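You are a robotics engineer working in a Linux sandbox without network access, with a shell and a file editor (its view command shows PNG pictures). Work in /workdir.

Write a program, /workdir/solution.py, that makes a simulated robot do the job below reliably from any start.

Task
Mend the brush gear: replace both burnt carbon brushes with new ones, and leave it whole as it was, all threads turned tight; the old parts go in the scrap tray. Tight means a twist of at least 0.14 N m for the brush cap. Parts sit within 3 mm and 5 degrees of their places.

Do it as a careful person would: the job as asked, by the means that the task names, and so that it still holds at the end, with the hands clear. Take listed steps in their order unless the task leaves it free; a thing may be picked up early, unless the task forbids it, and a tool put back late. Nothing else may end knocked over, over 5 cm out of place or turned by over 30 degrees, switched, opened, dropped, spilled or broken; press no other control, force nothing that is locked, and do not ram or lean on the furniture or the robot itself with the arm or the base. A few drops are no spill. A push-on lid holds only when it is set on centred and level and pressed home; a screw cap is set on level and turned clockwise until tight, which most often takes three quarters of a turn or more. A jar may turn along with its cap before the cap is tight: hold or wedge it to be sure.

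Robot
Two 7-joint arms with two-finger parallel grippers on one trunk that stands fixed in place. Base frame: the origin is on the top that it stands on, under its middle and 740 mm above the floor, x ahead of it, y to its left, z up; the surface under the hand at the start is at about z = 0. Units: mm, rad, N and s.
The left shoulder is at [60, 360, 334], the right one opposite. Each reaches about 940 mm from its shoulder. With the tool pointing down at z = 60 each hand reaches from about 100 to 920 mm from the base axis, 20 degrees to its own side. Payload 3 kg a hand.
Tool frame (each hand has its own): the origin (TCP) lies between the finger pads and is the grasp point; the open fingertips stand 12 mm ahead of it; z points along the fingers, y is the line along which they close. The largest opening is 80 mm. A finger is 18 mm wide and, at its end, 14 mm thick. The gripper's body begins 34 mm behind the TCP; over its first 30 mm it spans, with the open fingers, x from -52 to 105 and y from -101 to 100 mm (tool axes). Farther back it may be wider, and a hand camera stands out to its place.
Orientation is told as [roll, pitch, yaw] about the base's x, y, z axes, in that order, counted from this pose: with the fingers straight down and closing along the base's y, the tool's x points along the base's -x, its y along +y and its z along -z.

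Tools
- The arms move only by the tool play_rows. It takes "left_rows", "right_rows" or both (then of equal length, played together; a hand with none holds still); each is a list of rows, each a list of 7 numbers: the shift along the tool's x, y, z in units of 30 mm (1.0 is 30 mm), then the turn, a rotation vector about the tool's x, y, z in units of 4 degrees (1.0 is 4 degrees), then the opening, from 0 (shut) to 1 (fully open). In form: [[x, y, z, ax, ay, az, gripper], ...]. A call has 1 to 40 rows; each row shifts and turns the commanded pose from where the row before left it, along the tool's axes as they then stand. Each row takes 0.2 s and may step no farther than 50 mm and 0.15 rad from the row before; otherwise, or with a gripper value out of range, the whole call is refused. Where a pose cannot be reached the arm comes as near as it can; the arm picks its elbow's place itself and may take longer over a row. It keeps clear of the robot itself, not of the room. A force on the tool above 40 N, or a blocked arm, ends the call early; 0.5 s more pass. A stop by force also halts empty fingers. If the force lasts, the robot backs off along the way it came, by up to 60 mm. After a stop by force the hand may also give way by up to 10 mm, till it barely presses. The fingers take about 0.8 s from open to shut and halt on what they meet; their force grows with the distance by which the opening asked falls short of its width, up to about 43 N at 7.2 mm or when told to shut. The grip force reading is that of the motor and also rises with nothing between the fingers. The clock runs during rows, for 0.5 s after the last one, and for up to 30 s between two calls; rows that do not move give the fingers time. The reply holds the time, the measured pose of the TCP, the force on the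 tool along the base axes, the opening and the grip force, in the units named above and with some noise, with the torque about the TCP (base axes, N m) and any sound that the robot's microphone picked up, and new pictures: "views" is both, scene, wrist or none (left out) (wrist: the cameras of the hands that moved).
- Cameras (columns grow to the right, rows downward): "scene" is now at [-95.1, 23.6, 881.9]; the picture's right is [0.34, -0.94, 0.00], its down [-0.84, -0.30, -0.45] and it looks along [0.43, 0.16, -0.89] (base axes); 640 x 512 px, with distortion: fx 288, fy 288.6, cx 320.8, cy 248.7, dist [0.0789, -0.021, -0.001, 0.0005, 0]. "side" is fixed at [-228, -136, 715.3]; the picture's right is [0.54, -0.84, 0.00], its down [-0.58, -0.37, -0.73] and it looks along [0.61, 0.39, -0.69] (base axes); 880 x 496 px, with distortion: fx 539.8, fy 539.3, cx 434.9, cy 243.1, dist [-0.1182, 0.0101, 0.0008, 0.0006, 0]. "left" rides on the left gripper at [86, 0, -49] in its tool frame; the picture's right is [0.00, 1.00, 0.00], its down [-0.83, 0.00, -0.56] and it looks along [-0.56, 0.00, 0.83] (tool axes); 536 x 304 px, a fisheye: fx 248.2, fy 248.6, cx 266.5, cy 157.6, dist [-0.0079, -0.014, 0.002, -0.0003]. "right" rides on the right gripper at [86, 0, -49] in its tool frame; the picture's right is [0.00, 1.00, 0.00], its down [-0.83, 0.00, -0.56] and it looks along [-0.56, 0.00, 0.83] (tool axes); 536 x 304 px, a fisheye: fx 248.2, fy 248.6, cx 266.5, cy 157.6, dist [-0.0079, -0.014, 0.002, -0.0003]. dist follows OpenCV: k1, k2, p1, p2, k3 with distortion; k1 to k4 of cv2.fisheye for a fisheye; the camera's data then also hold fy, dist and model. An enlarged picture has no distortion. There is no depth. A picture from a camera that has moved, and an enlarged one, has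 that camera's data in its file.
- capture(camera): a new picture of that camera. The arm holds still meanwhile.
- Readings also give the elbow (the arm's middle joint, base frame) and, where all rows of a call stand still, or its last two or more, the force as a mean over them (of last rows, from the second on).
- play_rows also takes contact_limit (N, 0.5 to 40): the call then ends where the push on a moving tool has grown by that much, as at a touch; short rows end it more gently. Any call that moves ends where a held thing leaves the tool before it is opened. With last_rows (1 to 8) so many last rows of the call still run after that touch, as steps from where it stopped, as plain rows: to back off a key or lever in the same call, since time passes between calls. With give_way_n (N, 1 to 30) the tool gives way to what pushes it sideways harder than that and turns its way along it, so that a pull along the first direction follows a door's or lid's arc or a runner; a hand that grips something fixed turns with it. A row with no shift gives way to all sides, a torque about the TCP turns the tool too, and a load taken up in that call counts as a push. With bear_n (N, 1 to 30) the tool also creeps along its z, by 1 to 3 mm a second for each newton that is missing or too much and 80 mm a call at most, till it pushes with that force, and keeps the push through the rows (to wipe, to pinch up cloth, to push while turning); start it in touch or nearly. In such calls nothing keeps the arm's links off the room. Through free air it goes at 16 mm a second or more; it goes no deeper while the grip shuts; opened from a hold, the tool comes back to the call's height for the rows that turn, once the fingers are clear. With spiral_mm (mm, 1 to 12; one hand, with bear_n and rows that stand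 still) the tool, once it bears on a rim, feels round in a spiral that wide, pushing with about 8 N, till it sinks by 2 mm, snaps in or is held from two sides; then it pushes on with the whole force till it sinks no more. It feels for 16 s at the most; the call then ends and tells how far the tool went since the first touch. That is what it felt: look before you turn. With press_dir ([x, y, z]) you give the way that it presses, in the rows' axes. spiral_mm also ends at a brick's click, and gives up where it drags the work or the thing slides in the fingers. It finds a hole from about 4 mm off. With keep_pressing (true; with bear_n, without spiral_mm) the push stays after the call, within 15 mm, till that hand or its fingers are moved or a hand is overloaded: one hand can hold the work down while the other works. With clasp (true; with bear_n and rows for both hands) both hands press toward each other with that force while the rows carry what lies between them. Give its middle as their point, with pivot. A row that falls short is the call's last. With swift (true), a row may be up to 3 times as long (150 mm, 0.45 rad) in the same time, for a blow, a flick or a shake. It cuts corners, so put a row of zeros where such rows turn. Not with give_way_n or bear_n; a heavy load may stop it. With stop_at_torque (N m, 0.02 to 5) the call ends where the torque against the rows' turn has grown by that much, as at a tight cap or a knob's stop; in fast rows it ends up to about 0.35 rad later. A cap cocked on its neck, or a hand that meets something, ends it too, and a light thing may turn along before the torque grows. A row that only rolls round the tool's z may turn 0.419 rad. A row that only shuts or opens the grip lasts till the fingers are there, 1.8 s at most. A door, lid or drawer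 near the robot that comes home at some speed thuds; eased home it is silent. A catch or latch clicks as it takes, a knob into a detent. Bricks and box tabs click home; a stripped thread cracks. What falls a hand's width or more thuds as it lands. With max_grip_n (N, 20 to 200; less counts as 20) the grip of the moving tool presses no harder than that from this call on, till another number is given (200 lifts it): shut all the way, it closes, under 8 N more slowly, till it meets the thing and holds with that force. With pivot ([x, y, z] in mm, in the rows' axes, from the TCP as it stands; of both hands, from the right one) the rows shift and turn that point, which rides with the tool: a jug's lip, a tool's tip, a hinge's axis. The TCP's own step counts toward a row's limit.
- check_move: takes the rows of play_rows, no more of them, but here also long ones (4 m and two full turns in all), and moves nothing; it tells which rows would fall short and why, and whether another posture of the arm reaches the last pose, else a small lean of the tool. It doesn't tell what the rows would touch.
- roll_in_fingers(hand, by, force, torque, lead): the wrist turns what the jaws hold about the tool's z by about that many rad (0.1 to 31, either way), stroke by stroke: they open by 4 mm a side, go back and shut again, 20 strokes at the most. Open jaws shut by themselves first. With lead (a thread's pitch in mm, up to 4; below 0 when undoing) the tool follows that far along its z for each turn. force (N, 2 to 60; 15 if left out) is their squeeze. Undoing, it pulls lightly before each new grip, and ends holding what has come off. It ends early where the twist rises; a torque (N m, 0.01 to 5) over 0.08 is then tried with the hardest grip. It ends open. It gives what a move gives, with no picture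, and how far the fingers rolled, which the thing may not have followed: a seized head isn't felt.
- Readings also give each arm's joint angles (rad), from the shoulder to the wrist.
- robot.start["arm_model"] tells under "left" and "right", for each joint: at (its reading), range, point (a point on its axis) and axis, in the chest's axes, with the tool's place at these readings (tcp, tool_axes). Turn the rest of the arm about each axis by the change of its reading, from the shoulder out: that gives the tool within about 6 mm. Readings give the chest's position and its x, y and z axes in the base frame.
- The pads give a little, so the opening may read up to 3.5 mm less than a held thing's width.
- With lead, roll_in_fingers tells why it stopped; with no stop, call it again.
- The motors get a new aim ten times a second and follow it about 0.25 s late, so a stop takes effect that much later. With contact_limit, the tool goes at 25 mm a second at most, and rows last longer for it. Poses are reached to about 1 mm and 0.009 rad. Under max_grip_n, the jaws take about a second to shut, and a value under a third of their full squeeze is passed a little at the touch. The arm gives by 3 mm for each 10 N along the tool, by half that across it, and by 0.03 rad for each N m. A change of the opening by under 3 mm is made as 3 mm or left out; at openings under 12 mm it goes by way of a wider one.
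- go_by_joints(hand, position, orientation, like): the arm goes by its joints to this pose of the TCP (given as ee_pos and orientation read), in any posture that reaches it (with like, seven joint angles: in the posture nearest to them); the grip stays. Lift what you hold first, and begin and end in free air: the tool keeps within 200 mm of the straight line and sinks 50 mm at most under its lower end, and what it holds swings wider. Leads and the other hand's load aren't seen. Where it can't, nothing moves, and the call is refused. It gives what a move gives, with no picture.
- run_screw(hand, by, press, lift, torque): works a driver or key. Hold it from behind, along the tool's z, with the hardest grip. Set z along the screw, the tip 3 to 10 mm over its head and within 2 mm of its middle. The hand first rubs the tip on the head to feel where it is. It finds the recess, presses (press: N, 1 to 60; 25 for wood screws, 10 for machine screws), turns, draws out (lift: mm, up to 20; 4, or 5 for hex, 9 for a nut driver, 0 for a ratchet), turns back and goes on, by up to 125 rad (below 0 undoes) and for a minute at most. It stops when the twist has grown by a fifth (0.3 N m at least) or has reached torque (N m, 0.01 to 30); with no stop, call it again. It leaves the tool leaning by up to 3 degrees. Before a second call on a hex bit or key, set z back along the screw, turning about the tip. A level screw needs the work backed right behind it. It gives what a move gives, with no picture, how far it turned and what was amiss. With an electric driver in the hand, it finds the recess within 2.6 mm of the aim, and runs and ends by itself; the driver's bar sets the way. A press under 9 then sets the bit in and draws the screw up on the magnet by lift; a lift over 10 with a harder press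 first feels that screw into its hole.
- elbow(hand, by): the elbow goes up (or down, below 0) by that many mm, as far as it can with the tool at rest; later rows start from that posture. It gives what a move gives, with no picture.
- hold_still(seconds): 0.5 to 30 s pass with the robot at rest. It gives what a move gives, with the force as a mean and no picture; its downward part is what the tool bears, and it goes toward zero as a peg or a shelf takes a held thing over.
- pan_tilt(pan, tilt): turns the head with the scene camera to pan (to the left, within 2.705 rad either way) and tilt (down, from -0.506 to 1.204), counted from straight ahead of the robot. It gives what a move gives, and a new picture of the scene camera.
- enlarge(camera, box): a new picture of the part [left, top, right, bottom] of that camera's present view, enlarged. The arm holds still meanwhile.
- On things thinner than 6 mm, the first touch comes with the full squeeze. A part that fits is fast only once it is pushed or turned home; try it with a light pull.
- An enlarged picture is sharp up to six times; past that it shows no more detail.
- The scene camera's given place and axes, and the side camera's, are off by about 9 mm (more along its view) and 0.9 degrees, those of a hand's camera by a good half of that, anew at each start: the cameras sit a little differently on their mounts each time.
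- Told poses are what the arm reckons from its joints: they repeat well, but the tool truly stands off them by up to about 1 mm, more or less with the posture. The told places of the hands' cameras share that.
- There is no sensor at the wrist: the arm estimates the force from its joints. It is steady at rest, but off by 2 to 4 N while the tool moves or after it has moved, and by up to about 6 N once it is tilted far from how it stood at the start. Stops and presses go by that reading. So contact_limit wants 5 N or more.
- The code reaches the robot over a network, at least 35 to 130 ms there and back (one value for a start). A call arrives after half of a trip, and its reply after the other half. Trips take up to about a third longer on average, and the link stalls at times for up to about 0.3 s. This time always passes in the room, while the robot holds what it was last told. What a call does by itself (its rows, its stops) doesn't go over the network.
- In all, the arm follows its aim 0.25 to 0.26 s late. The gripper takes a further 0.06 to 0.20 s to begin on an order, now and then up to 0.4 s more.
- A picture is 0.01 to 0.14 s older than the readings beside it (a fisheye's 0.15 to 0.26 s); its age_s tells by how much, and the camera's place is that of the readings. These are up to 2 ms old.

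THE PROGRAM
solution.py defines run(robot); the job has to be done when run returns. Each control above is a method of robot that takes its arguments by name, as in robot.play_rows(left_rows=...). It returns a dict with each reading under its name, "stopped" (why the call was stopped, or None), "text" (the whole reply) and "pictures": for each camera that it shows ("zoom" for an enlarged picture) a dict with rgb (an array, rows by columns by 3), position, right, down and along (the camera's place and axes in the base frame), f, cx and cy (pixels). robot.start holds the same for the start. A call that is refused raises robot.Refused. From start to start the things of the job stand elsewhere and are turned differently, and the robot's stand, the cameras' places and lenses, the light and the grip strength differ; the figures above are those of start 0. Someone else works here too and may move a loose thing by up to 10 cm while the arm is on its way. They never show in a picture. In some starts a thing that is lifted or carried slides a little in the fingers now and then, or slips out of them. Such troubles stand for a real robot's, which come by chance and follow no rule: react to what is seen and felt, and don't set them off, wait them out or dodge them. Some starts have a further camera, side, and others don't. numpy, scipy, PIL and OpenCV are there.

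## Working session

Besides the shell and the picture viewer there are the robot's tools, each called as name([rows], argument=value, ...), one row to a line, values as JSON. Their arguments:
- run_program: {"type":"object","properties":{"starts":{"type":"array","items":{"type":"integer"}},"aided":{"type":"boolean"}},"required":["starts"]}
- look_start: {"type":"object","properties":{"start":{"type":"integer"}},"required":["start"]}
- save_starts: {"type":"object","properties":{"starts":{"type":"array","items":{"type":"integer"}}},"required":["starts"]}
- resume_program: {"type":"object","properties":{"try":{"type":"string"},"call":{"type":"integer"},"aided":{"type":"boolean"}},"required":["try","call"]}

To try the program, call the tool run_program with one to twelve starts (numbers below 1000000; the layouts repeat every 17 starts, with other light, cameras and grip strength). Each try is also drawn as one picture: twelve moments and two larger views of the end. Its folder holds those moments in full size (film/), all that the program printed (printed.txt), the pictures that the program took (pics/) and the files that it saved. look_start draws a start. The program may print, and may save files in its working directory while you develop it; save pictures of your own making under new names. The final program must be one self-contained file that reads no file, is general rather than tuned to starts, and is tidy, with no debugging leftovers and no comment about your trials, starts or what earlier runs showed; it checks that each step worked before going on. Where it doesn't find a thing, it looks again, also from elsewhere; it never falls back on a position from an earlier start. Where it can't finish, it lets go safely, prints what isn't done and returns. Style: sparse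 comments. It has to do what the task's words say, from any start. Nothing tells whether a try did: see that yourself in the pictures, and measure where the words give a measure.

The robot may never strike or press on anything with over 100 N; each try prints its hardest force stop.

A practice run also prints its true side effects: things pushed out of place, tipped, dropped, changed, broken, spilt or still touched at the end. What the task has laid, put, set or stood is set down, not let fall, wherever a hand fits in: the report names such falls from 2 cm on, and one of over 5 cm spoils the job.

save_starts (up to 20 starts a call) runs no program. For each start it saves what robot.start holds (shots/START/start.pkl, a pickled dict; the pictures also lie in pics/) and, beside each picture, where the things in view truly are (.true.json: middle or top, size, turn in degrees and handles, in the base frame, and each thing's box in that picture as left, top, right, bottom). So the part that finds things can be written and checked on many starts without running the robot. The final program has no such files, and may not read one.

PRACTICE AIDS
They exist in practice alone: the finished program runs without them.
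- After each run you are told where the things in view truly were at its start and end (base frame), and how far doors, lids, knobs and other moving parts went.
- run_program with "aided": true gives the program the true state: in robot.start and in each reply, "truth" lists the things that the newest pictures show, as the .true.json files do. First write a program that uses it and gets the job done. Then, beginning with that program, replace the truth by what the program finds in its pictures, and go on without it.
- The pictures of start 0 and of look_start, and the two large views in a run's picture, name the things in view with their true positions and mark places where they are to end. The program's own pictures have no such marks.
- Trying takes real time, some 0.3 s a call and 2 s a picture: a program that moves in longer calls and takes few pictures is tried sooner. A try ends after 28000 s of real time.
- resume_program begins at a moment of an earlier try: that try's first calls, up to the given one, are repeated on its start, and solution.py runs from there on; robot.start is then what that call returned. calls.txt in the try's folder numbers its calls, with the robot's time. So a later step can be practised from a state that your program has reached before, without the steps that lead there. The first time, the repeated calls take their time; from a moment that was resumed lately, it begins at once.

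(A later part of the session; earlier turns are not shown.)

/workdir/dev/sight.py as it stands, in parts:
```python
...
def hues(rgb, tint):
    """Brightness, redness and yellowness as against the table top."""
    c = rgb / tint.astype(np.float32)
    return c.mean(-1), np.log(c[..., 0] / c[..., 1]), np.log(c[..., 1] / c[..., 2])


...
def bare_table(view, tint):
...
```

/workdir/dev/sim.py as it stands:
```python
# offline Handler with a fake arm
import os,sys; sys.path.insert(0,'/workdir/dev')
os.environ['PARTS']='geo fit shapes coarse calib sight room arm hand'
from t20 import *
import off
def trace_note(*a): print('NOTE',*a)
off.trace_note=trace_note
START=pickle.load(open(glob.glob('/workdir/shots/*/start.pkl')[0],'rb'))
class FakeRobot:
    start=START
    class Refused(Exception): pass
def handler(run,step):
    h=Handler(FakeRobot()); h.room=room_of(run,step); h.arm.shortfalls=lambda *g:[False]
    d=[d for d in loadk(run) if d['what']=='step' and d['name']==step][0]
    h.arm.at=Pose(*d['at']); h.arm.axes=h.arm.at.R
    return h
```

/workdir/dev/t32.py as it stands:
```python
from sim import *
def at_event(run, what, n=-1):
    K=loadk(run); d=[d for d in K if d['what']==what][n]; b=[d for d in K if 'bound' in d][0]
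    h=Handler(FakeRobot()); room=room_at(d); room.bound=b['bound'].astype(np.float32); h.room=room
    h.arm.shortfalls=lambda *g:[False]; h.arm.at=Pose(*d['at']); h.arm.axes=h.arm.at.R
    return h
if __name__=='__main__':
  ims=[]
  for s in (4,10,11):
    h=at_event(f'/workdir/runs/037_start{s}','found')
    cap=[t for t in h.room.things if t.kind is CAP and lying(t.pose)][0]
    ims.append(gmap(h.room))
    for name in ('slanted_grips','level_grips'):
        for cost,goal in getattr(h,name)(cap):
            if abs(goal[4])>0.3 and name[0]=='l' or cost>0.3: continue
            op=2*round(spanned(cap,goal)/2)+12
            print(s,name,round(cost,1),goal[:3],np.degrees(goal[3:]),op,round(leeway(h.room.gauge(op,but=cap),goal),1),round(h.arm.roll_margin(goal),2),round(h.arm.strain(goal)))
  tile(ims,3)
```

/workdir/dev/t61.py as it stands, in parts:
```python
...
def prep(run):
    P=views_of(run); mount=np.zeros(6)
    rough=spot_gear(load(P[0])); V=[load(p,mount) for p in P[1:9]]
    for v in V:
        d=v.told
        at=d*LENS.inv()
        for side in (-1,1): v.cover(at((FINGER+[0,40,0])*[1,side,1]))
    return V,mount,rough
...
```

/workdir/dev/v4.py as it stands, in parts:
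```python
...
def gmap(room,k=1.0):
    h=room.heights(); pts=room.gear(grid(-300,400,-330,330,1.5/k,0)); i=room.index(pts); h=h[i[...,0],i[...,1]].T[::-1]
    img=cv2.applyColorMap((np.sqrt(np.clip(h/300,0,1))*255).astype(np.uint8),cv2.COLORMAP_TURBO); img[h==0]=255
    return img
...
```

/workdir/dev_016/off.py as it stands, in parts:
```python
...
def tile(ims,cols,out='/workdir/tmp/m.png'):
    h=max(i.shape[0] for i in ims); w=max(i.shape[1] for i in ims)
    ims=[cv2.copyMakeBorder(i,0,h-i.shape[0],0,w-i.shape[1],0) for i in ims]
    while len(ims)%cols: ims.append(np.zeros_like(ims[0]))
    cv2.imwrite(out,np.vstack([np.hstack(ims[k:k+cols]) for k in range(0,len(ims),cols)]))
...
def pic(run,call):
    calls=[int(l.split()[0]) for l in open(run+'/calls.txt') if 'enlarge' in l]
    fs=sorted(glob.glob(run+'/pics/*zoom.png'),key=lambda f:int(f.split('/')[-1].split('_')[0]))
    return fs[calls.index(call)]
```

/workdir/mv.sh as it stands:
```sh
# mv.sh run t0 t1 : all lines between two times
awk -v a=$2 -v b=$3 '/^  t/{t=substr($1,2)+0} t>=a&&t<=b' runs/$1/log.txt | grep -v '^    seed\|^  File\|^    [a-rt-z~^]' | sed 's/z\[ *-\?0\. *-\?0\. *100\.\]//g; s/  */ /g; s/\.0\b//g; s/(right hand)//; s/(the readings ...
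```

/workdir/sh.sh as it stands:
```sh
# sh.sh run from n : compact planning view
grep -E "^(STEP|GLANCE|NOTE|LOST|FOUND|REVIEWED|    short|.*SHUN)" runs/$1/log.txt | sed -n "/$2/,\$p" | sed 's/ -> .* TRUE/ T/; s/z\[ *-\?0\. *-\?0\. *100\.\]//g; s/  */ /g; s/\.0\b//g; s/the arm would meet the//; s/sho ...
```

run_program(starts=[100,101,102,103,104,105,106,107,108])

```text
start 100: the program ran to its end; ended at 584 s after 404 calls; force stops 1, the hardest at 40 N; side effects: none; picture: runs/055_start100/film.png
truly, at the start (base frame, mm): new carbon brush middle [382.0, -24.0, 23.0], turned -84.0 degrees; new carbon brush middle [241.0, 256.0, 23.0], turned 0.0 degrees; brush guard middle [290.0, 64.0, 104.0], turned -135.0 degrees; scrap top [490.0, 194.0, 4.0], turned -147.0 degrees; leaflet middle [556.0, -63.0, 133.0], turned -142.0 degrees; blue coil middle [590.0, 392.0, 12.0], turned -139.0 degrees; yellow coil middle [523.0, 460.0, 12.0], turned -116.0 degrees; hand nut middle [633.0, 315.0, 8.0], turned -135.0 degrees; red coil middle [654.0, 463.0, 12.0], turned -155.0 degrees; blue coil middle [590.0, 534.0, 12.0], turned -150.0 degrees; connection board middle [721.0, 368.0, 9.0], turned -135.0 degrees; scrap tray middle [490.0, 194.0, 15.0], turned -147.0 degrees
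truly, at the end (base frame, mm): new carbon brush middle [315.0, 88.0, 81.0], turned 45.0 degrees; new carbon brush middle [265.0, 39.0, 81.0], turned 45.0 degrees; brush guard middle [290.0, 64.0, 104.0], turned -135.0 degrees; burnt carbon brush middle [471.0, 179.0, 27.0], turned -135.0 degrees; burnt carbon brush middle [513.0, 208.0, 27.0], turned -135.0 degrees; scrap top [491.0, 194.0, 4.0], turned -147.0 degrees; leaflet middle [556.0, -63.0, 133.0], turned -142.0 degrees; scrap tray middle [491.0, 194.0, 15.0], turned -147.0 degrees
CLINGS
slid brush cap 384.8
MISS brush cap
end 584.0

start 101: the program ran to its end; ended at 571 s after 392 calls; force stops 0; side effects: none; picture: runs/055_start101/film.png
truly, at the start (base frame, mm): new carbon brush middle [154.0, 131.0, 23.0], turned -133.0 degrees; new carbon brush middle [326.0, -24.0, 23.0], turned 0.0 degrees; brush guard middle [290.0, 64.0, 104.0], turned -135.0 degrees; scrap top [487.0, 162.0, 4.0], turned -129.0 degrees; leaflet middle [539.0, -44.0, 133.0], turned -135.0 degrees; blue coil middle [590.0, 392.0, 12.0], turned -139.0 degrees; hand nut middle [633.0, 315.0, 8.0], turned -135.0 degrees; yellow coil middle [523.0, 460.0, 12.0], turned -116.0 degrees; red coil middle [654.0, 463.0, 12.0], turned -155.0 degrees; blue coil middle [590.0, 534.0, 12.0], turned -150.0 degrees; connection board middle [721.0, 368.0, 9.0], turned -135.0 degrees; scrap tray middle [487.0, 162.0, 15.0], turned -129.0 degrees
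truly, at the end (base frame, mm): new carbon brush middle [265.0, 39.0, 81.0], turned -135.0 degrees; new carbon brush middle [315.0, 89.0, 81.0], turned 45.0 degrees; brush guard middle [290.0, 64.0, 104.0], turned -135.0 degrees; burnt carbon brush middle [472.0, 142.0, 27.0], turned -135.0 degrees; burnt carbon brush middle [506.0, 183.0, 27.0], turned -135.0 degrees; scrap top [487.0, 163.0, 4.0], turned -129.0 degrees; leaflet middle [539.0, -44.0, 133.0], turned -135.0 degrees; scrap tray middle [487.0, 163.0, 15.0], turned -129.0 degrees
LOST a part has slipped from the fingers
lost burnt brush [267.2  39.1 105.8] yaw45.0 z[ -0.  -0. 100.] 244.4
found burnt brush [267.   38.7  83. ] yaw45.0 z[  0.   0. 100.] 263.5
end 570.6

start 102: the program ran to its end; ended at 507 s after 349 calls; force stops 0; side effects: none; picture: runs/055_start102/film.png
truly, at the start (base frame, mm): new carbon brush middle [179.0, 134.0, 23.0], turned -106.0 degrees; new carbon brush middle [239.0, 246.0, 23.0], turned 113.0 degrees; brush guard middle [290.0, 64.0, 104.0], turned -135.0 degrees; scrap top [456.0, 192.0, 4.0], turned 151.0 degrees; leaflet middle [568.0, -24.0, 133.0], turned -127.0 degrees; yellow coil middle [523.0, 460.0, 12.0], turned -116.0 degrees; blue coil middle [590.0, 534.0, 12.0], turned -150.0 degrees; blue coil middle [590.0, 392.0, 12.0], turned -139.0 degrees; red coil middle [654.0, 463.0, 12.0], turned -155.0 degrees; hand nut middle [633.0, 315.0, 8.0], turned -135.0 degrees; scrap tray middle [456.0, 192.0, 15.0], turned 151.0 degrees; connection board middle [721.0, 368.0, 9.0], turned -135.0 degrees
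truly, at the end (base frame, mm): new carbon brush middle [314.0, 89.0, 81.0], turned -135.0 degrees; new carbon brush middle [265.0, 39.0, 81.0], turned 45.0 degrees; brush guard middle [290.0, 64.0, 104.0], turned -135.0 degrees; burnt carbon brush middle [483.0, 177.0, 27.0], turned -135.0 degrees; burnt carbon brush middle [435.0, 204.0, 27.0], turned -135.0 degrees; scrap top [456.0, 192.0, 4.0], turned 151.0 degrees; scrap tray middle [456.0, 192.0, 15.0], turned 151.0 degrees; leaflet middle [568.0, -24.0, 133.0], turned -127.0 degrees
end 506.7

start 103: the program ran to its end; ended at 673 s after 453 calls; force stops 0; side effects: none; picture: runs/055_start103/film.png
truly, at the start (base frame, mm): new carbon brush middle [231.0, 426.0, 23.0], turned 59.0 degrees; new carbon brush middle [340.0, 293.0, 23.0], turned 44.0 degrees; brush guard middle [325.0, 99.0, 104.0], turned -135.0 degrees; scrap top [487.0, 224.0, 4.0], turned -30.0 degrees; leaflet middle [639.0, 59.0, 133.0], turned -130.0 degrees; yellow coil middle [559.0, 495.0, 12.0], turned -116.0 degrees; scrap tray middle [487.0, 224.0, 15.0], turned -30.0 degrees; blue coil middle [626.0, 569.0, 12.0], turned -150.0 degrees; blue coil middle [626.0, 428.0, 12.0], turned -139.0 degrees; hand nut middle [668.0, 350.0, 8.0], turned -135.0 degrees
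truly, at the end (base frame, mm): new carbon brush middle [300.0, 74.0, 81.0], turned 45.0 degrees; new carbon brush middle [350.0, 124.0, 81.0], turned 45.0 degrees; brush guard middle [325.0, 99.0, 104.0], turned -135.0 degrees; burnt carbon brush middle [512.0, 209.0, 27.0], turned -135.0 degrees; burnt carbon brush middle [467.0, 236.0, 27.0], turned -135.0 degrees; scrap top [487.0, 224.0, 4.0], turned -30.0 degrees; scrap tray middle [487.0, 224.0, 15.0], turned -30.0 degrees; leaflet middle [639.0, 59.0, 133.0], turned -130.0 degrees
MISS brush cap
end 672.7

start 104: the program ran to its end; ended at 610 s after 463 calls; force stops 0; side effects: none; picture: runs/055_start104/film.png
truly, at the start (base frame, mm): new carbon brush middle [259.0, 173.0, 23.0], turned 34.0 degrees; new carbon brush middle [384.0, 428.0, 23.0], turned -92.0 degrees; brush guard middle [325.0, 99.0, 104.0], turned -135.0 degrees; scrap top [512.0, 263.0, 4.0], turned 54.0 degrees; leaflet middle [550.0, -36.0, 133.0], turned -120.0 degrees; yellow coil middle [559.0, 495.0, 12.0], turned -116.0 degrees; blue coil middle [626.0, 569.0, 12.0], turned -150.0 degrees; blue coil middle [626.0, 428.0, 12.0], turned -139.0 degrees; red coil middle [689.0, 499.0, 12.0], turned -155.0 degrees; scrap tray middle [512.0, 263.0, 15.0], turned 54.0 degrees; hand nut middle [668.0, 350.0, 8.0], turned -135.0 degrees
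truly, at the end (base frame, mm): new carbon brush middle [350.0, 124.0, 81.0], turned 45.0 degrees; new carbon brush middle [301.0, 74.0, 81.0], turned 45.0 degrees; brush guard middle [325.0, 99.0, 104.0], turned -135.0 degrees; burnt carbon brush middle [498.0, 239.0, 27.0], turned -135.0 degrees; burnt carbon brush middle [522.0, 272.0, 27.0], turned -175.0 degrees; scrap top [512.0, 263.0, 4.0], turned 54.0 degrees; leaflet middle [550.0, -36.0, 133.0], turned -120.0 degrees; scrap tray middle [512.0, 263.0, 15.0], turned 54.0 degrees
end 609.5

start 105: the program ran to its end; ended at 534 s after 377 calls; force stops 2, the hardest at 40 N; side effects: none; picture: runs/055_start105/film.png
truly, at the start (base frame, mm): new carbon brush middle [94.0, 56.0, 23.0], turned -133.0 degrees; new carbon brush middle [189.0, 81.0, 23.0], turned 163.0 degrees; brush guard middle [219.0, -7.0, 104.0], turned -135.0 degrees; scrap top [369.0, 123.0, 4.0], turned 135.0 degrees; leaflet middle [510.0, -24.0, 133.0], turned -135.0 degrees; blue coil middle [520.0, 322.0, 12.0], turned -139.0 degrees; hand nut middle [562.0, 244.0, 8.0], turned -135.0 degrees; yellow coil middle [453.0, 389.0, 12.0], turned -116.0 degrees; red coil middle [583.0, 392.0, 12.0], turned -155.0 degrees; connection board middle [651.0, 297.0, 9.0], turned -135.0 degrees; scrap tray middle [369.0, 123.0, 15.0], turned 135.0 degrees; blue coil middle [520.0, 463.0, 12.0], turned -150.0 degrees
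truly, at the end (base frame, mm): new carbon brush middle [194.0, -32.0, 81.0], turned 45.0 degrees; new carbon brush middle [244.0, 17.0, 81.0], turned -135.0 degrees; brush guard middle [219.0, -7.0, 104.0], turned -135.0 degrees; burnt carbon brush middle [389.0, 104.0, 27.0], turned -135.0 degrees; burnt carbon brush middle [352.0, 143.0, 27.0], turned -135.0 degrees; scrap top [369.0, 123.0, 4.0], turned 135.0 degrees; scrap tray middle [369.0, 123.0, 15.0], turned 135.0 degrees; leaflet middle [510.0, -24.0, 133.0], turned -135.0 degrees
CLINGS
end 534.1

start 106: the program ran to its end; ended at 659 s after 452 calls; force stops 0; side effects: none; picture: runs/055_start106/film.png
truly, at the start (base frame, mm): new carbon brush middle [225.0, 216.0, 23.0], turned -112.0 degrees; new carbon brush middle [255.0, 184.0, 23.0], turned 30.0 degrees; brush guard middle [325.0, 99.0, 104.0], turned -135.0 degrees; scrap top [485.0, 221.0, 4.0], turned 169.0 degrees; leaflet middle [596.0, 25.0, 133.0], turned -140.0 degrees; yellow coil middle [559.0, 495.0, 12.0], turned -116.0 degrees; blue coil middle [626.0, 569.0, 12.0], turned -150.0 degrees; blue coil middle [626.0, 428.0, 12.0], turned -139.0 degrees; red coil middle [689.0, 499.0, 12.0], turned -155.0 degrees
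truly, at the end (base frame, mm): new carbon brush middle [300.0, 74.0, 81.0], turned -135.0 degrees; new carbon brush middle [350.0, 123.0, 81.0], turned 45.0 degrees; brush guard middle [325.0, 99.0, 104.0], turned -135.0 degrees; burnt carbon brush middle [514.0, 213.0, 27.0], turned -135.0 degrees; burnt carbon brush middle [459.0, 223.0, 27.0], turned -135.0 degrees; scrap top [485.0, 221.0, 4.0], turned 169.0 degrees; scrap tray middle [485.0, 221.0, 15.0], turned 169.0 degrees; leaflet middle [596.0, 25.0, 133.0], turned -140.0 degrees
slid new brush 267.2
MISS new brush
slid new brush 287.8
MISS new brush
LOST a part has slipped from the fingers
lost new brush [250.2 166.  135.1] yaw45.2 z[ -0.   0. 100.] 293.1
found new brush [225.1 184.7  10. ] yaw44.8 z[-70.  71.   0.] 311.8
LOST a guard is not in its place
lost guard [178.   94.   19.4] yaw45.1 z[  0.   0. 100.] 602.6
found guard [109.8 125.7  19.4] yaw45.0 z[  0.   0. 100.] 625.9
end 658.8

start 107: the program ran to its end; ended at 531 s after 340 calls; force stops 0; side effects: none; picture: runs/055_start107/film.png
truly, at the start (base frame, mm): new carbon brush middle [252.0, 280.0, 23.0], turned 91.0 degrees; new carbon brush middle [134.0, 94.0, 23.0], turned 109.0 degrees; brush guard middle [255.0, 28.0, 104.0], turned -135.0 degrees; scrap top [418.0, 164.0, 4.0], turned -148.0 degrees; leaflet middle [523.0, -34.0, 133.0], turned -132.0 degrees; yellow coil middle [488.0, 424.0, 12.0], turned -116.0 degrees; blue coil middle [555.0, 499.0, 12.0], turned -150.0 degrees; blue coil middle [555.0, 357.0, 12.0], turned -139.0 degrees; red coil middle [619.0, 428.0, 12.0], turned -155.0 degrees; hand nut middle [598.0, 279.0, 8.0], turned -135.0 degrees; connection board middle [686.0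, 332.0, 9.0], turned -135.0 degrees; scrap tray middle [418.0, 164.0, 15.0], turned -148.0 degrees
truly, at the end (base frame, mm): new carbon brush middle [230.0, 3.0, 81.0], turned 46.0 degrees; new carbon brush middle [279.0, 53.0, 81.0], turned 45.0 degrees; brush guard middle [255.0, 28.0, 104.0], turned -135.0 degrees; burnt carbon brush middle [396.0, 150.0, 27.0], turned -135.0 degrees; burnt carbon brush middle [441.0, 177.0, 27.0], turned -135.0 degrees; scrap top [418.0, 164.0, 4.0], turned -148.0 degrees; leaflet middle [523.0, -34.0, 133.0], turned -132.0 degrees; scrap tray middle [418.0, 164.0, 15.0], turned -148.0 degrees
end 531.1

start 108: the program ran to its end; ended at 563 s after 370 calls; force stops 1, the hardest at 40 N; side effects: none; picture: runs/055_start108/film.png
truly, at the start (base frame, mm): new carbon brush middle [294.0, 317.0, 23.0], turned -151.0 degrees; new carbon brush middle [184.0, 124.0, 23.0], turned 146.0 degrees; brush guard middle [290.0, 64.0, 104.0], turned -135.0 degrees; scrap top [481.0, 197.0, 4.0], turned -124.0 degrees; leaflet middle [601.0, 29.0, 133.0], turned -143.0 degrees; yellow coil middle [523.0, 460.0, 12.0], turned -116.0 degrees; scrap tray middle [481.0, 197.0, 15.0], turned -124.0 degrees; blue coil middle [590.0, 392.0, 12.0], turned -139.0 degrees; blue coil middle [590.0, 534.0, 12.0], turned -150.0 degrees; red coil middle [654.0, 463.0, 12.0], turned -155.0 degrees
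truly, at the end (base frame, mm): new carbon brush middle [265.0, 39.0, 81.0], turned -135.0 degrees; new carbon brush middle [315.0, 89.0, 81.0], turned 45.0 degrees; brush guard middle [290.0, 64.0, 104.0], turned -135.0 degrees; burnt carbon brush middle [469.0, 175.0, 27.0], turned -135.0 degrees; burnt carbon brush middle [497.0, 218.0, 27.0], turned -135.0 degrees; scrap top [481.0, 197.0, 4.0], turned -124.0 degrees; scrap tray middle [481.0, 197.0, 15.0], turned -124.0 degrees; leaflet middle [601.0, 29.0, 133.0], turned -143.0 degrees
end 562.5
```

```bash
cd /workdir; grep -h "NOTE turned" runs/055*/log.txt | awk '{printf "%.2f ",$3}'; echo; grep -h "^GRIP.*SLID" runs/055*/log.txt | sed 's/  */ /g' | cut -c1-130; for s in 100 105 108; do grep -n "40 N" runs/055_start$s/log.txt | sed 's/  */ /g' | cut -c1-250; done; n=$(grep -n "NOTE MISS" runs/055_start103/log.txt | cut -d: -f1); sed -n "$((n-6)),$((n))p" runs/055_start103/log.txt | sed 's/  */ /g' | cut -c1-220
```

```text
3.06 3.07 3.03 3.04 3.04 3.04 3.76 0.91 3.07 3.15 3.03 3.00 3.05 3.76 3.09 3.01 3.00 3.06 3.07 
GRIP 273 brush cap [-0.5 -0. 5.4] -> [0. 0. 0.] 0.0 0.08 0.35 SLID [314.4 89.6 135.6] yaw60.5 z[ 0. 0. 100.] 
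GRIP 188 new brush [ 0.8 -0. 20.8] -> [0. 0. 0.] 0.0 0.34 0.72 SLID [350.2 121.6 134.7] yaw44.8 z[ 0. -0. 100.] 
GRIP 207 new brush [ 0.4 0. 21.6] -> [0. 0. 0.] 0.0 0.30 0.71 SLID [350. 122.2 134.6] yaw44.9 z[ -0. 0. 100.] 
268: t413.6 n13 p[316.1 89.8 107.9] y240.4 p-0.2 w37.4 f[ 1. -0.2 -1.2] tz0.11 e[ 179. -230. 609.] j0.4,-0.2,0.5 {'contact_limit': 5} stopped in row 13 (right hand): the force on the tool passed its limit at 40 N (the readings are from after the stop
286: t445.1 n13 p[194.5 -30.7 106. ] y247.8 p0.5 w37.2 f[-1.5 -2.6 0.7] tz-0.05 e[ 103. -302. 653.] j2.2,-0.1,0.3 {'contact_limit': 5} stopped in row 13 (right hand): the force on the tool passed its limit at 40 N (the readings are from after the sto
303: t486.3 n24 p[194.6 -31.4 100.2] y54.0 p0.2 w37.2 f[-0.7 -3.7 -0.1] tz-0.02 e[ 101. -293. 651.] j2.0,-0.1,0.3 {'bear_n': 5, 'stop_at_torque': 0.3} stopped in row 19 (right hand): the force on the tool passed its limit at 40 N (the readings are fr
280: t471.1 n13 p[265.5 39.3 107. ] y243.0 p-0.3 w37.0 f[ 1.5 -0.9 1.1] tz0.05 e[ 124. -245. 633.] j0.1,-0.0,0.4 {'contact_limit': 5} stopped in row 13 (right hand): the force on the tool passed its limit at 40 N (the readings are from after the stop
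 t494.0 n2 p[299.5 72.9 107.1] y241.1 p0.0 w37.4 f[-0.5 1.3 0.1] tz-0.34 e[ 159. -233. 618.] j0.3,-0.2,0.5 {'max_grip_n': 28}
 t495.8 n24 p[298.8 73.5 107.1] y208.1 p0.1 w37.4 f[ 0.7 0.9 -0.2] tz-0.31 e[ 153. -229. 619.] j0.2,-0.1,0.5 {'bear_n': 5, 'stop_at_torque': 0.3} stopped in row 4 (right hand): the torque grew by the amount asked
 t496.9 n1 p[298.8 73.5 107.1] y208.1 p0.1 w46.4 f[ 0.6 0.7 -0.6] tz-0.33 e[ 153. -229. 618.] j0.2,-0.1,0.5 
NOTE turned 0.9071706916716283
 t497.9 n2 p[298.3 73.1 146.5] y208.1 p0.1 w46.4 f[-0.3 1.7 0. ] tz-0.22 e[ 134. -252. 633.] j0.2,-0.1,0.6 
SITS 348 brush cap [ 0.2 -0.4 4.4] 0.51 0.35 [299.5 73. 98.4] 
NOTE MISS brush cap
```

run_program(starts=[109,110,111,112,113,114,115,116])

```text
start 109: the program ran to its end; ended at 283 s after 216 calls; force stops 0; side effects: none; picture: runs/056_start109/film.png
truly, at the start (base frame, mm): new carbon brush middle [529.0, 237.0, 23.0], turned 172.0 degrees; new carbon brush middle [159.0, 182.0, 23.0], turned -9.0 degrees; brush guard middle [290.0, 64.0, 104.0], turned -135.0 degrees; scrap top [458.0, 144.0, 4.0], turned 134.0 degrees; leaflet middle [590.0, -2.0, 133.0], turned -136.0 degrees; yellow coil middle [523.0, 460.0, 12.0], turned -116.0 degrees; blue coil middle [590.0, 392.0, 12.0], turned -139.0 degrees; hand nut middle [633.0, 315.0, 8.0], turned -135.0 degrees; scrap tray middle [458.0, 144.0, 15.0], turned 134.0 degrees; red coil middle [654.0, 463.0, 12.0], turned -155.0 degrees; blue coil middle [590.0, 534.0, 12.0], turned -150.0 degrees
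truly, at the end (base frame, mm): new carbon brush middle [529.0, 237.0, 23.0], turned 172.0 degrees; new carbon brush middle [159.0, 182.0, 23.0], turned -9.0 degrees; brush cap middle [286.0, -193.0, 14.0], turned -75.0 degrees; brush cap middle [515.0, 555.0, 19.0], turned -141.0 degrees; brush guard middle [303.0, -87.0, 30.0], turned -135.0 degrees; burnt carbon brush middle [315.0, 88.0, 81.0], turned -135.0 degrees; burnt carbon brush middle [265.0, 39.0, 81.0], turned -135.0 degrees; scrap top [458.0, 144.0, 4.0], turned 134.0 degrees; scrap tray middle [458.0, 144.0, 15.0], turned 134.0 degrees; leaflet middle [590.0, -2.0, 133.0], turned -136.0 degrees
Stopped: there is no room to set a brush cap down. Not done: unscrewing cap 2, scrapping burnt brush 1, scrapping burnt brush 2, fitting new brush 1, fitting new brush 2, screwing on cap 1, screwing on cap 2, putting the guard back, taking the hand away.

start 110: the program ran to its end; ended at 562 s after 366 calls; force stops 0; side effects: none; picture: runs/056_start110/film.png
truly, at the start (base frame, mm): new carbon brush middle [394.0, 89.0, 31.0], turned 41.0 degrees; new carbon brush middle [156.0, 149.0, 23.0], turned 9.0 degrees; brush guard middle [290.0, 64.0, 104.0], turned -135.0 degrees; scrap top [503.0, 215.0, 4.0], turned -91.0 degrees; leaflet middle [559.0, -50.0, 133.0], turned -136.0 degrees; yellow coil middle [523.0, 460.0, 12.0], turned -116.0 degrees; blue coil middle [590.0, 534.0, 12.0], turned -150.0 degrees; blue coil middle [590.0, 392.0, 12.0], turned -139.0 degrees; red coil middle [654.0, 463.0, 12.0], turned -155.0 degrees; hand nut middle [633.0, 315.0, 8.0], turned -135.0 degrees; scrap tray middle [503.0, 215.0, 15.0], turned -91.0 degrees
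truly, at the end (base frame, mm): new carbon brush middle [315.0, 89.0, 81.0], turned 45.0 degrees; new carbon brush middle [266.0, 39.0, 81.0], turned 45.0 degrees; brush guard middle [290.0, 64.0, 104.0], turned -134.0 degrees; burnt carbon brush middle [504.0, 189.0, 27.0], turned -135.0 degrees; burnt carbon brush middle [508.0, 241.0, 27.0], turned -115.0 degrees; scrap top [503.0, 216.0, 4.0], turned -91.0 degrees; leaflet middle [559.0, -50.0, 133.0], turned -136.0 degrees; scrap tray middle [503.0, 216.0, 15.0], turned -91.0 degrees
end 562.0

start 111: the program ran to its end; ended at 513 s after 337 calls; force stops 0; side effects: none; picture: runs/056_start111/film.png
truly, at the start (base frame, mm): new carbon brush middle [215.0, 138.0, 23.0], turned -101.0 degrees; new carbon brush middle [330.0, 239.0, 23.0], turned -20.0 degrees; brush guard middle [325.0, 99.0, 104.0], turned -135.0 degrees; scrap top [518.0, 227.0, 4.0], turned 132.0 degrees; leaflet middle [655.0, 48.0, 133.0], turned -129.0 degrees; yellow coil middle [559.0, 495.0, 12.0], turned -116.0 degrees; scrap tray middle [518.0, 227.0, 15.0], turned 132.0 degrees
truly, at the end (base frame, mm): new carbon brush middle [301.0, 74.0, 81.0], turned -134.0 degrees; new carbon brush middle [350.0, 123.0, 81.0], turned 45.0 degrees; brush guard middle [325.0, 99.0, 104.0], turned -135.0 degrees; burnt carbon brush middle [537.0, 210.0, 27.0], turned -135.0 degrees; burnt carbon brush middle [502.0, 248.0, 27.0], turned -135.0 degrees; scrap top [518.0, 227.0, 4.0], turned 132.0 degrees; scrap tray middle [518.0, 227.0, 15.0], turned 132.0 degrees; leaflet middle [655.0, 48.0, 133.0], turned -129.0 degrees
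end 512.5

start 112: the program ran to its end; ended at 588 s after 395 calls; force stops 0; side effects: none; picture: runs/056_start112/film.png
truly, at the start (base frame, mm): new carbon brush middle [215.0, 248.0, 23.0], turned 82.0 degrees; new carbon brush middle [275.0, 221.0, 23.0], turned -135.0 degrees; brush guard middle [290.0, 64.0, 104.0], turned -135.0 degrees; scrap top [459.0, 222.0, 4.0], turned -135.0 degrees; leaflet middle [531.0, 22.0, 133.0], turned -136.0 degrees; scrap tray middle [459.0, 222.0, 15.0], turned -135.0 degrees; yellow coil middle [523.0, 460.0, 12.0], turned -116.0 degrees
truly, at the end (base frame, mm): new carbon brush middle [265.0, 39.0, 81.0], turned 45.0 degrees; new carbon brush middle [315.0, 89.0, 81.0], turned -135.0 degrees; brush guard middle [290.0, 64.0, 104.0], turned -135.0 degrees; burnt carbon brush middle [441.0, 202.0, 27.0], turned -134.0 degrees; burnt carbon brush middle [478.0, 239.0, 27.0], turned -135.0 degrees; scrap top [459.0, 222.0, 4.0], turned -135.0 degrees; leaflet middle [531.0, 22.0, 133.0], turned -136.0 degrees; scrap tray middle [459.0, 222.0, 15.0], turned -135.0 degrees
MISS new brush
end 587.6

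start 113: the program ran to its end; ended at 517 s after 363 calls; force stops 0; side effects: none; picture: runs/056_start113/film.png
truly, at the start (base frame, mm): new carbon brush middle [232.0, 167.0, 23.0], turned 140.0 degrees; new carbon brush middle [460.0, 364.0, 23.0], turned -171.0 degrees; brush guard middle [290.0, 64.0, 104.0], turned -135.0 degrees; scrap top [492.0, 188.0, 4.0], turned -117.0 degrees; leaflet middle [561.0, -50.0, 133.0], turned -142.0 degrees; yellow coil middle [523.0, 460.0, 12.0], turned -116.0 degrees; blue coil middle [590.0, 392.0, 12.0], turned -139.0 degrees; hand nut middle [633.0, 315.0, 8.0], turned -135.0 degrees; blue coil middle [590.0, 534.0, 12.0], turned -150.0 degrees; red coil middle [654.0, 463.0, 12.0], turned -155.0 degrees; scrap tray middle [492.0, 188.0, 15.0], turned -117.0 degrees; connection board middle [721.0, 368.0, 9.0], turned -135.0 degrees
truly, at the end (base frame, mm): new carbon brush middle [265.0, 39.0, 81.0], turned 45.0 degrees; new carbon brush middle [315.0, 88.0, 81.0], turned -135.0 degrees; brush guard middle [290.0, 64.0, 104.0], turned -135.0 degrees; burnt carbon brush middle [482.0, 163.0, 27.0], turned -135.0 degrees; burnt carbon brush middle [506.0, 210.0, 27.0], turned -135.0 degrees; scrap top [492.0, 188.0, 4.0], turned -117.0 degrees; leaflet middle [561.0, -50.0, 133.0], turned -142.0 degrees; scrap tray middle [492.0, 188.0, 15.0], turned -117.0 degrees
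end 517.3

start 114: the program ran to its end; ended at 667 s after 435 calls; force stops 1, the hardest at 40 N; side effects: none; picture: runs/056_start114/film.png
truly, at the start (base frame, mm): new carbon brush middle [296.0, 248.0, 23.0], turned 165.0 degrees; new carbon brush middle [406.0, 158.0, 6.0], turned 85.0 degrees; brush guard middle [290.0, 64.0, 104.0], turned -135.0 degrees; scrap top [484.0, 214.0, 4.0], turned -146.0 degrees; leaflet middle [561.0, -9.0, 133.0], turned -127.0 degrees; yellow coil middle [523.0, 460.0, 12.0], turned -116.0 degrees; blue coil middle [590.0, 392.0, 12.0], turned -139.0 degrees; blue coil middle [590.0, 534.0, 12.0], turned -150.0 degrees; red coil middle [654.0, 463.0, 12.0], turned -155.0 degrees; hand nut middle [633.0, 315.0, 8.0], turned -135.0 degrees; scrap tray middle [484.0, 214.0, 15.0], turned -146.0 degrees; connection board middle [721.0, 368.0, 9.0], turned -135.0 degrees
truly, at the end (base frame, mm): new carbon brush middle [265.0, 39.0, 81.0], turned 45.0 degrees; new carbon brush middle [315.0, 89.0, 81.0], turned 45.0 degrees; brush guard middle [290.0, 64.0, 104.0], turned -134.0 degrees; burnt carbon brush middle [464.0, 200.0, 27.0], turned -135.0 degrees; burnt carbon brush middle [504.0, 230.0, 27.0], turned -134.0 degrees; scrap top [484.0, 215.0, 4.0], turned -146.0 degrees; leaflet middle [561.0, -9.0, 133.0], turned -127.0 degrees; scrap tray middle [484.0, 215.0, 15.0], turned -146.0 degrees
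slid new brush 408.7
MISS new brush
end 667.0

start 115: the program ran to its end; ended at 794 s after 693 calls; force stops 0; side effects: none; picture: runs/056_start115/film.png
truly, at the start (base frame, mm): new carbon brush middle [327.0, 311.0, 23.0], turned 62.0 degrees; new carbon brush middle [430.0, 430.0, 23.0], turned 156.0 degrees; brush guard middle [290.0, 64.0, 104.0], turned -135.0 degrees; scrap top [462.0, 209.0, 4.0], turned -146.0 degrees; yellow coil middle [523.0, 460.0, 12.0], turned -116.0 degrees; leaflet middle [558.0, -40.0, 133.0], turned -144.0 degrees; blue coil middle [590.0, 392.0, 12.0], turned -139.0 degrees; blue coil middle [590.0, 534.0, 12.0], turned -150.0 degrees; red coil middle [654.0, 463.0, 12.0], turned -155.0 degrees; hand nut middle [633.0, 315.0, 8.0], turned -135.0 degrees; scrap tray middle [462.0, 209.0, 15.0], turned -146.0 degrees; connection board middle [721.0, 368.0, 9.0], turned -135.0 degrees
truly, at the end (base frame, mm): new carbon brush middle [315.0, 89.0, 81.0], turned 45.0 degrees; new carbon brush middle [265.0, 39.0, 81.0], turned -135.0 degrees; brush guard middle [290.0, 64.0, 104.0], turned -135.0 degrees; burnt carbon brush middle [443.0, 193.0, 27.0], turned -135.0 degrees; burnt carbon brush middle [485.0, 223.0, 27.0], turned -135.0 degrees; scrap top [462.0, 209.0, 4.0], turned -146.0 degrees; leaflet middle [558.0, -40.0, 133.0], turned -144.0 degrees; scrap tray middle [462.0, 209.0, 15.0], turned -146.0 degrees
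slid brush cap 572.9
MISS brush cap
MISS guard
end 794.3

start 116: the program ran to its end; ended at 648 s after 419 calls; force stops 0; side effects: none; picture: runs/056_start116/film.png
truly, at the start (base frame, mm): new carbon brush middle [399.0, 200.0, 6.0], turned -172.0 degrees; new carbon brush middle [164.0, 131.0, 23.0], turned 95.0 degrees; brush guard middle [290.0, 64.0, 104.0], turned -135.0 degrees; scrap top [495.0, 240.0, 4.0], turned -128.0 degrees; blue coil middle [590.0, 392.0, 12.0], turned -139.0 degrees; yellow coil middle [523.0, 460.0, 12.0], turned -116.0 degrees; red coil middle [654.0, 463.0, 12.0], turned -155.0 degrees; blue coil middle [590.0, 534.0, 12.0], turned -150.0 degrees; leaflet middle [612.0, 7.0, 133.0], turned -143.0 degrees; hand nut middle [633.0, 315.0, 8.0], turned -135.0 degrees; connection board middle [721.0, 368.0, 9.0], turned -135.0 degrees; scrap tray middle [495.0, 240.0, 15.0], turned -128.0 degrees
truly, at the end (base frame, mm): new carbon brush middle [314.0, 88.0, 81.0], turned 45.0 degrees; new carbon brush middle [265.0, 39.0, 81.0], turned 45.0 degrees; brush guard middle [290.0, 64.0, 104.0], turned -135.0 degrees; burnt carbon brush middle [481.0, 219.0, 27.0], turned -135.0 degrees; burnt carbon brush middle [513.0, 261.0, 27.0], turned -115.0 degrees; scrap top [495.0, 240.0, 4.0], turned -128.0 degrees; leaflet middle [612.0, 7.0, 133.0], turned -143.0 degrees; scrap tray middle [495.0, 240.0, 15.0], turned -128.0 degrees
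slid new brush 396.1
MISS new brush
end 647.7
```

```bash
cd /workdir; n=$(grep -n "STEP unscrewing cap 2" runs/056_start109/log.txt | cut -d: -f1); tail -n +$((n+22)) runs/056_start109/log.txt | grep -v '^  File\|^    [a-rt-z~^]' | sed 's/  */ /g; s/\.0\b//g; s/tz[-0-9.]* //; s/f\[[^]]*\]//; s/the arm would meet the//; s/row [0-9, ]* (/(/' | cut -c1-150 | awk '/short/{n++; if(n>6) next} !/short/{n=0} {print}' | head -40; grep -c short runs/056_start109/log.txt; cd dev; grep -n "def gmap" -A12 sim.py
```

```text
 short [([214, -176, 67], 243, 0)] (row 3: joint 4, 7 at its end (1 is at the shoulder); short by 58 mm and 0 rad; another posture of the arm reac
 short [([214, -176, 67], 243, 0)] (row 6: joint 4 at its end (1 is at the shoulder); short by 61 mm and 0 rad; another posture of the arm reaches
 t206.4 n4 p[266.1 40. 134.2] y242.7 p-0 w37.2  e[ 115. -265. 642.] j0.2,-0,0.5 
 t208 n4 p[286.2 73.4 200.3] y242.7 p-0 w37.2  e[ 103. -281. 648.] j0.2,-0,0.7 
 t209.4 n4 p[306. 106.9 200.5] y242.7 p-0 w37.2  e[ 123. -256. 637.] j0.2,-0,0.7 
 t210.6 n0 p[306.3 106.8 200.9] y242.7 p0.1 w37.2  e[ 132. -261. 637.] j0.4,-0.1,0.7 SHUN
 short [([214, -176, 67], 243, 0)] (row 2:  robot's body; short by 17 mm and 0 rad; another posture of the arm reaches th
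 short [([214, -176, 67], 243, 0)] (row 5: joint 4, 7 at its end (1 is at the shoulder); short by 52 mm and 0 rad; another posture of the arm reac
 short [([214, -176, 67], 63, 0)] (row 5: joint 2, 4 at its end (1 is at the shoulder); short by 5 mm and 0.035 rad; another posture of the arm 
 short [([214, -176, 67], 63, 0)] (row 8: joint 4 at its end (1 is at the shoulder); short by 17 mm and 0 rad; another posture of the arm reaches the 
 t213 n6 p[306.1 106.6 200.6] y195.7 p0 w37.2  e[ 130. -261. 637.] j0.4,-0.1,0.7 
 t214.5 n5 p[306.1 106.5 200.7] y156.6 p0 w37.2  e[ 128. -260. 637.] j0.3,-0.1,0.7 
 t216.1 n5 p[306. 107.1 200.4] y117.5 p0 w37.2  e[ 127. -258. 637.] j0.3,-0.1,0.7 
 t217.7 n5 p[306.1 106.8 200.6] y78.3 p0 w37.2  e[ 126. -258. 637.] j0.3,-0.1,0.7 
 t219.3 n5 p[306.3 106.6 200.2] y62.7 p-0 w37.2  e[ 126. -257. 637.] j0.3,-0.1,0.7 
 t220.4 n0 p[306.3 106.7 200.2] y62.9 p-0 w37.2  e[ 130. -260. 637.] j0.4,-0.1,0.7 SHUN
 short [([214, -176, 67], 63, 0)] (row 2: joint 2, 4 at its end (1 is at the shoulder); short by 5 mm and 0 rad; another posture of the arm re
 short [([214, -176, 67], 63, 0)] (row 5: joint 4 at its end (1 is at the shoulder); short by 17 mm and 0 rad; another posture of the arm reaches the 
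 short [([232, -212, 67], 203, 0)] (row 4: joint 2, 4 at its end (1 is at the shoulder); short by 18 mm and 0.122 rad; another posture of the arm
 short [([232, -212, 67], 203, 0)] (row 7: joint 1, 7 at its end (1 is at the shoulder); short by 46 mm and 0 rad; another posture of the arm rea
 t222.7 n6 p[306.4 106.7 199.9] y109.5 p0 w37.2  e[ 133. -261. 637.] j0.4,-0.1,0.7 
 t224.2 n5 p[306.3 106.9 200.4] y148.3 p0 w37.2  e[ 136. -262. 636.] j0.5,-0.1,0.7 
 t225.8 n5 p[305.8 106.8 200.5] y187.1 p0 w37.2  e[ 138. -264. 636.] j0.6,-0.1,0.7 
 t227.4 n5 p[305.9 106.7 200.3] y202.7 p0 w37.2  e[ 139. -264. 636.] j0.6,-0.1,0.7 
 t228.4 n0 p[305.8 106.7 200.1] y202.3 p0.1 w37.2  e[ 135. -262. 637.] j0.5,-0.1,0.7 SHUN
 short [([232, -212, 67], 203, 0)] (row 3: joint 4, 7 at its end (1 is at the shoulder); short by 22 mm and 0 rad; another posture of the arm r
 short [([232, -212, 67], 203, 0)] (row 4: joint 4, 7 at its end (1 is at the shoulder); short by 27 mm and 0 rad; another posture of the arm reac
 short [([232, -212, 67], 23, 0)] (row 5: joint 2, 4 at its end (1 is at the shoulder); short by 21 mm and 0.192 rad; another posture of the arm
 short [([232, -212, 67], 23, 0)] (row 7: joint 4 at its end (1 is at the shoulder); short by 23 mm and 0 rad; another posture of the arm reaches the 
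 t230.7 n6 p[306.2 106.4 199.9] y155.4 p0.1 w37.2  e[ 133. -261. 637.] j0.4,-0.1,0.7 
 t232.3 n5 p[305.8 106.7 200.6] y116.4 p0.1 w37.2  e[ 130. -260. 637.] j0.4,-0.1,0.7 
 t233.9 n5 p[305.8 106.4 199.8] y77.3 p0 w37.2  e[ 129. -259. 637.] j0.3,-0.1,0.7 
 t235.4 n5 p[305.7 107.1 200.4] y38.3 p0 w37.2  e[ 127. -258. 637.] j0.3,-0.1,0.7 
 t237 n5 p[305.9 106.9 199.9] y22.7 p0 w37.2  e[ 127. -258. 637.] j0.3,-0.1,0.7 
 t238.1 n0 p[306. 106.9 200. ] y22.9 p0.1 w37.2  e[ 131. -260. 637.] j0.4,-0.1,0.7 SHUN
 short [([232, -212, 67], 23, 0)] (row 3: joint 2, 4 at its end (1 is at the shoulder); short by 21 mm and 0 rad; another posture of the arm r
 short [([232, -212, 67], 23, 0)] (row 4: joint 4 at its end (1 is at the shoulder); short by 23 mm and 0 rad; another posture of the arm reaches the 
Traceback (most recent call last):
32
```

```bash
cd /workdir/dev; grep -n "def gmap" -A14 *.py | head -24; cat sim.py | head -40
```

```text
v4.py:10:def gmap(room,k=1.0):
v4.py-11-    h=room.heights(); pts=room.gear(grid(-300,400,-330,330,1.5/k,0)); i=room.index(pts); h=h[i[...,0],i[...,1]].T[::-1]
v4.py-12-    img=cv2.applyColorMap((np.sqrt(np.clip(h/300,0,1))*255).astype(np.uint8),cv2.COLORMAP_TURBO); img[h==0]=255
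v4.py-13-    return img
v4.py-14-if __name__=='__main__':
v4.py-15-    tile([gmap(room_of(f'/workdir/runs/016_start{s}','fitting new brush 2')) for s in (12,14,15,16)],4)
# offline Handler with a fake arm
import os,sys; sys.path.insert(0,'/workdir/dev')
os.environ['PARTS']='geo fit shapes coarse calib sight room arm hand'
from t20 import *
import off
def trace_note(*a): print('NOTE',*a)
off.trace_note=trace_note
START=pickle.load(open(glob.glob('/workdir/shots/*/start.pkl')[0],'rb'))
class FakeRobot:
    start=START
    class Refused(Exception): pass
def handler(run,step):
    h=Handler(FakeRobot()); h.room=room_of(run,step); h.arm.shortfalls=lambda *g:[False]
    d=[d for d in loadk(run) if d['what']=='step' and d['name']==step][0]
    h.arm.at=Pose(*d['at']); h.arm.axes=h.arm.at.R
    return h
```

```bash
cd /workdir/dev; cat > t64.py <<'E'
from t32 import *
from t61 import prep
run='/workdir/runs/056_start109'
h=handler(run,'unscrewing cap 1'); V,mount,rough=prep(run)
ims=[cv2.resize(gmap(h.room),(400,400))]
print(h.room.tint,[round(v.grain,3) for v in V])
for v in (V[1],V[3],V[7]):
    im=np.ascontiguousarray(v.pic['rgb'][...,::-1]).copy(); b=bare_table(v,h.room.tint); im[b]=im[b]*0.6+np.array([0,100,0]); ims.append(cv2.resize(im,(400,400)))
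tile(ims,4)
E
python t64.py
```

```text
[106.23 100.83  79.76] [np.float32(0.008), np.float32(0.009), np.float32(0.009), np.float32(0.009), np.float32(0.011), np.float32(0.009), np.float32(0.008), np.float32(0.008)]
```

View /workdir/tmp/m.png

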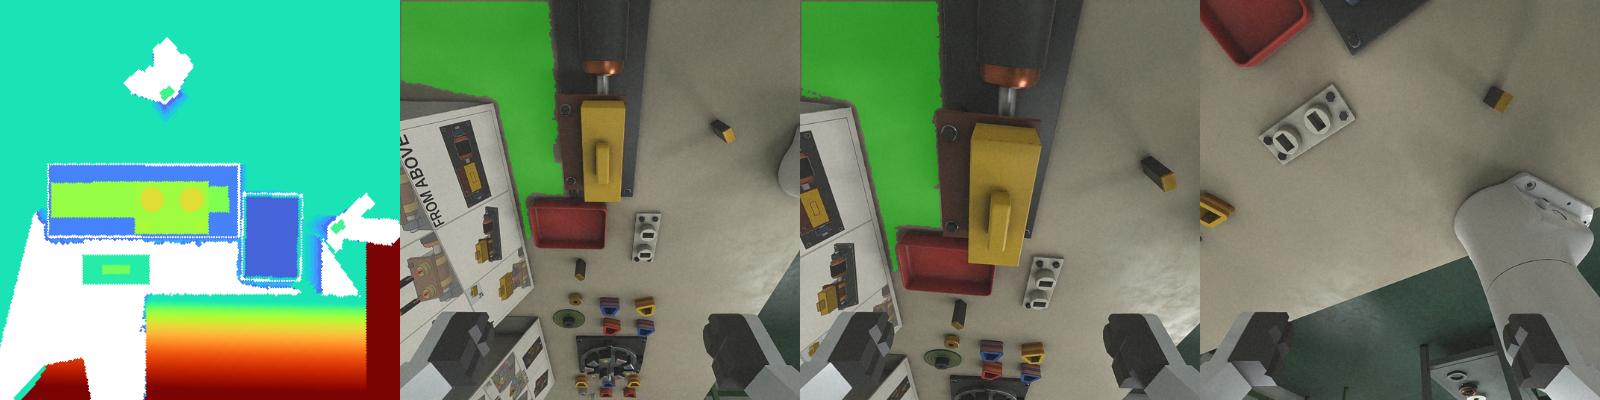

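```bash
cd /workdir/dev; cat > t65.py <<'E'
from t32 import *
from t61 import prep
def comps(view,tint):
    light, red, yellow = hues(cv2.GaussianBlur(view.soft, (0, 0), 1.5), tint)
    slope = np.linalg.norm(view.slope, axis=-1)
    even = (slope < max(0.035, 4.5 * view.grain)) & (light > 0.45) & (abs(red) < 0.1) & (abs(yellow - 0.03) < 0.15)
    even = cv2.morphologyEx((even * view.clear).astype(np.uint8), cv2.MORPH_OPEN, np.ones((3, 3)))
    _, label = cv2.connectedComponents(even, connectivity=4)
    area = np.bincount(label.ravel()); area[0]=0
    return [(int(area[k]//1000),*[round(float(x[label==k].mean()),2) for x in (light,red,yellow)]) for k in np.argsort(-area)[:4]]
if __name__=='__main__':
    run='/workdir/runs/056_start109'
    h=handler(run,'unscrewing cap 1'); V,mount,rough=prep(run)
    for v in V: print(np.median(v.soft[:380][v.clear[:380]>0],0),comps(v,h.room.tint))
E
python t65.py
```

```text
[120.41 115.92 100.12] [(91, 1.2, -0.02, -0.1), (0, 0.94, -0.01, -0.11), (0, 0.78, -0.03, -0.09), (0, 0.85, -0.0, -0.11)]
[115.7  111.21  95.35] [(88, 1.27, -0.02, -0.09), (33, 1.04, -0.02, -0.08), (0, 0.84, -0.03, -0.09), (0, 1.07, 0.07, -0.09)]
[109.95 104.99  84.17] [(54, 1.23, -0.01, -0.09), (42, 1.06, -0.02, -0.08), (1, 1.19, -0.01, -0.08), (0, 1.0, -0.02, -0.09)]
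[112.87 107.89  87.47] [(84, 1.26, -0.02, -0.1), (39, 0.97, -0.02, -0.08), (0, 1.53, -0.03, -0.12), (0, 1.5, -0.03, -0.12)]
[87.59 78.9  64.07] [(101, 0.97, -0.02, -0.09), (0, 0.78, 0.0, -0.09), (0, 1.42, -0.03, -0.11), (0, 1.16, -0.03, -0.12)]
[109.65 105.52  87.82] [(143, 1.1, -0.02, -0.09), (0, 0.63, -0.03, -0.1), (0, 1.05, -0.02, -0.09), (0, 0.93, -0.03, -0.11)]
[126.55 121.45 105.88] [(135, 1.32, -0.02, -0.09), (12, 1.03, -0.02, -0.08), (0, 0.77, 0.0, -0.09), (0, 0.68, 0.01, -0.1)]
[126.31 123.05 108.47] [(141, 1.3, -0.02, -0.09), (0, 1.68, -0.03, -0.12), (0, 0.86, 0.0, -0.1), (0, 0.51, -0.02, -0.1)]
```

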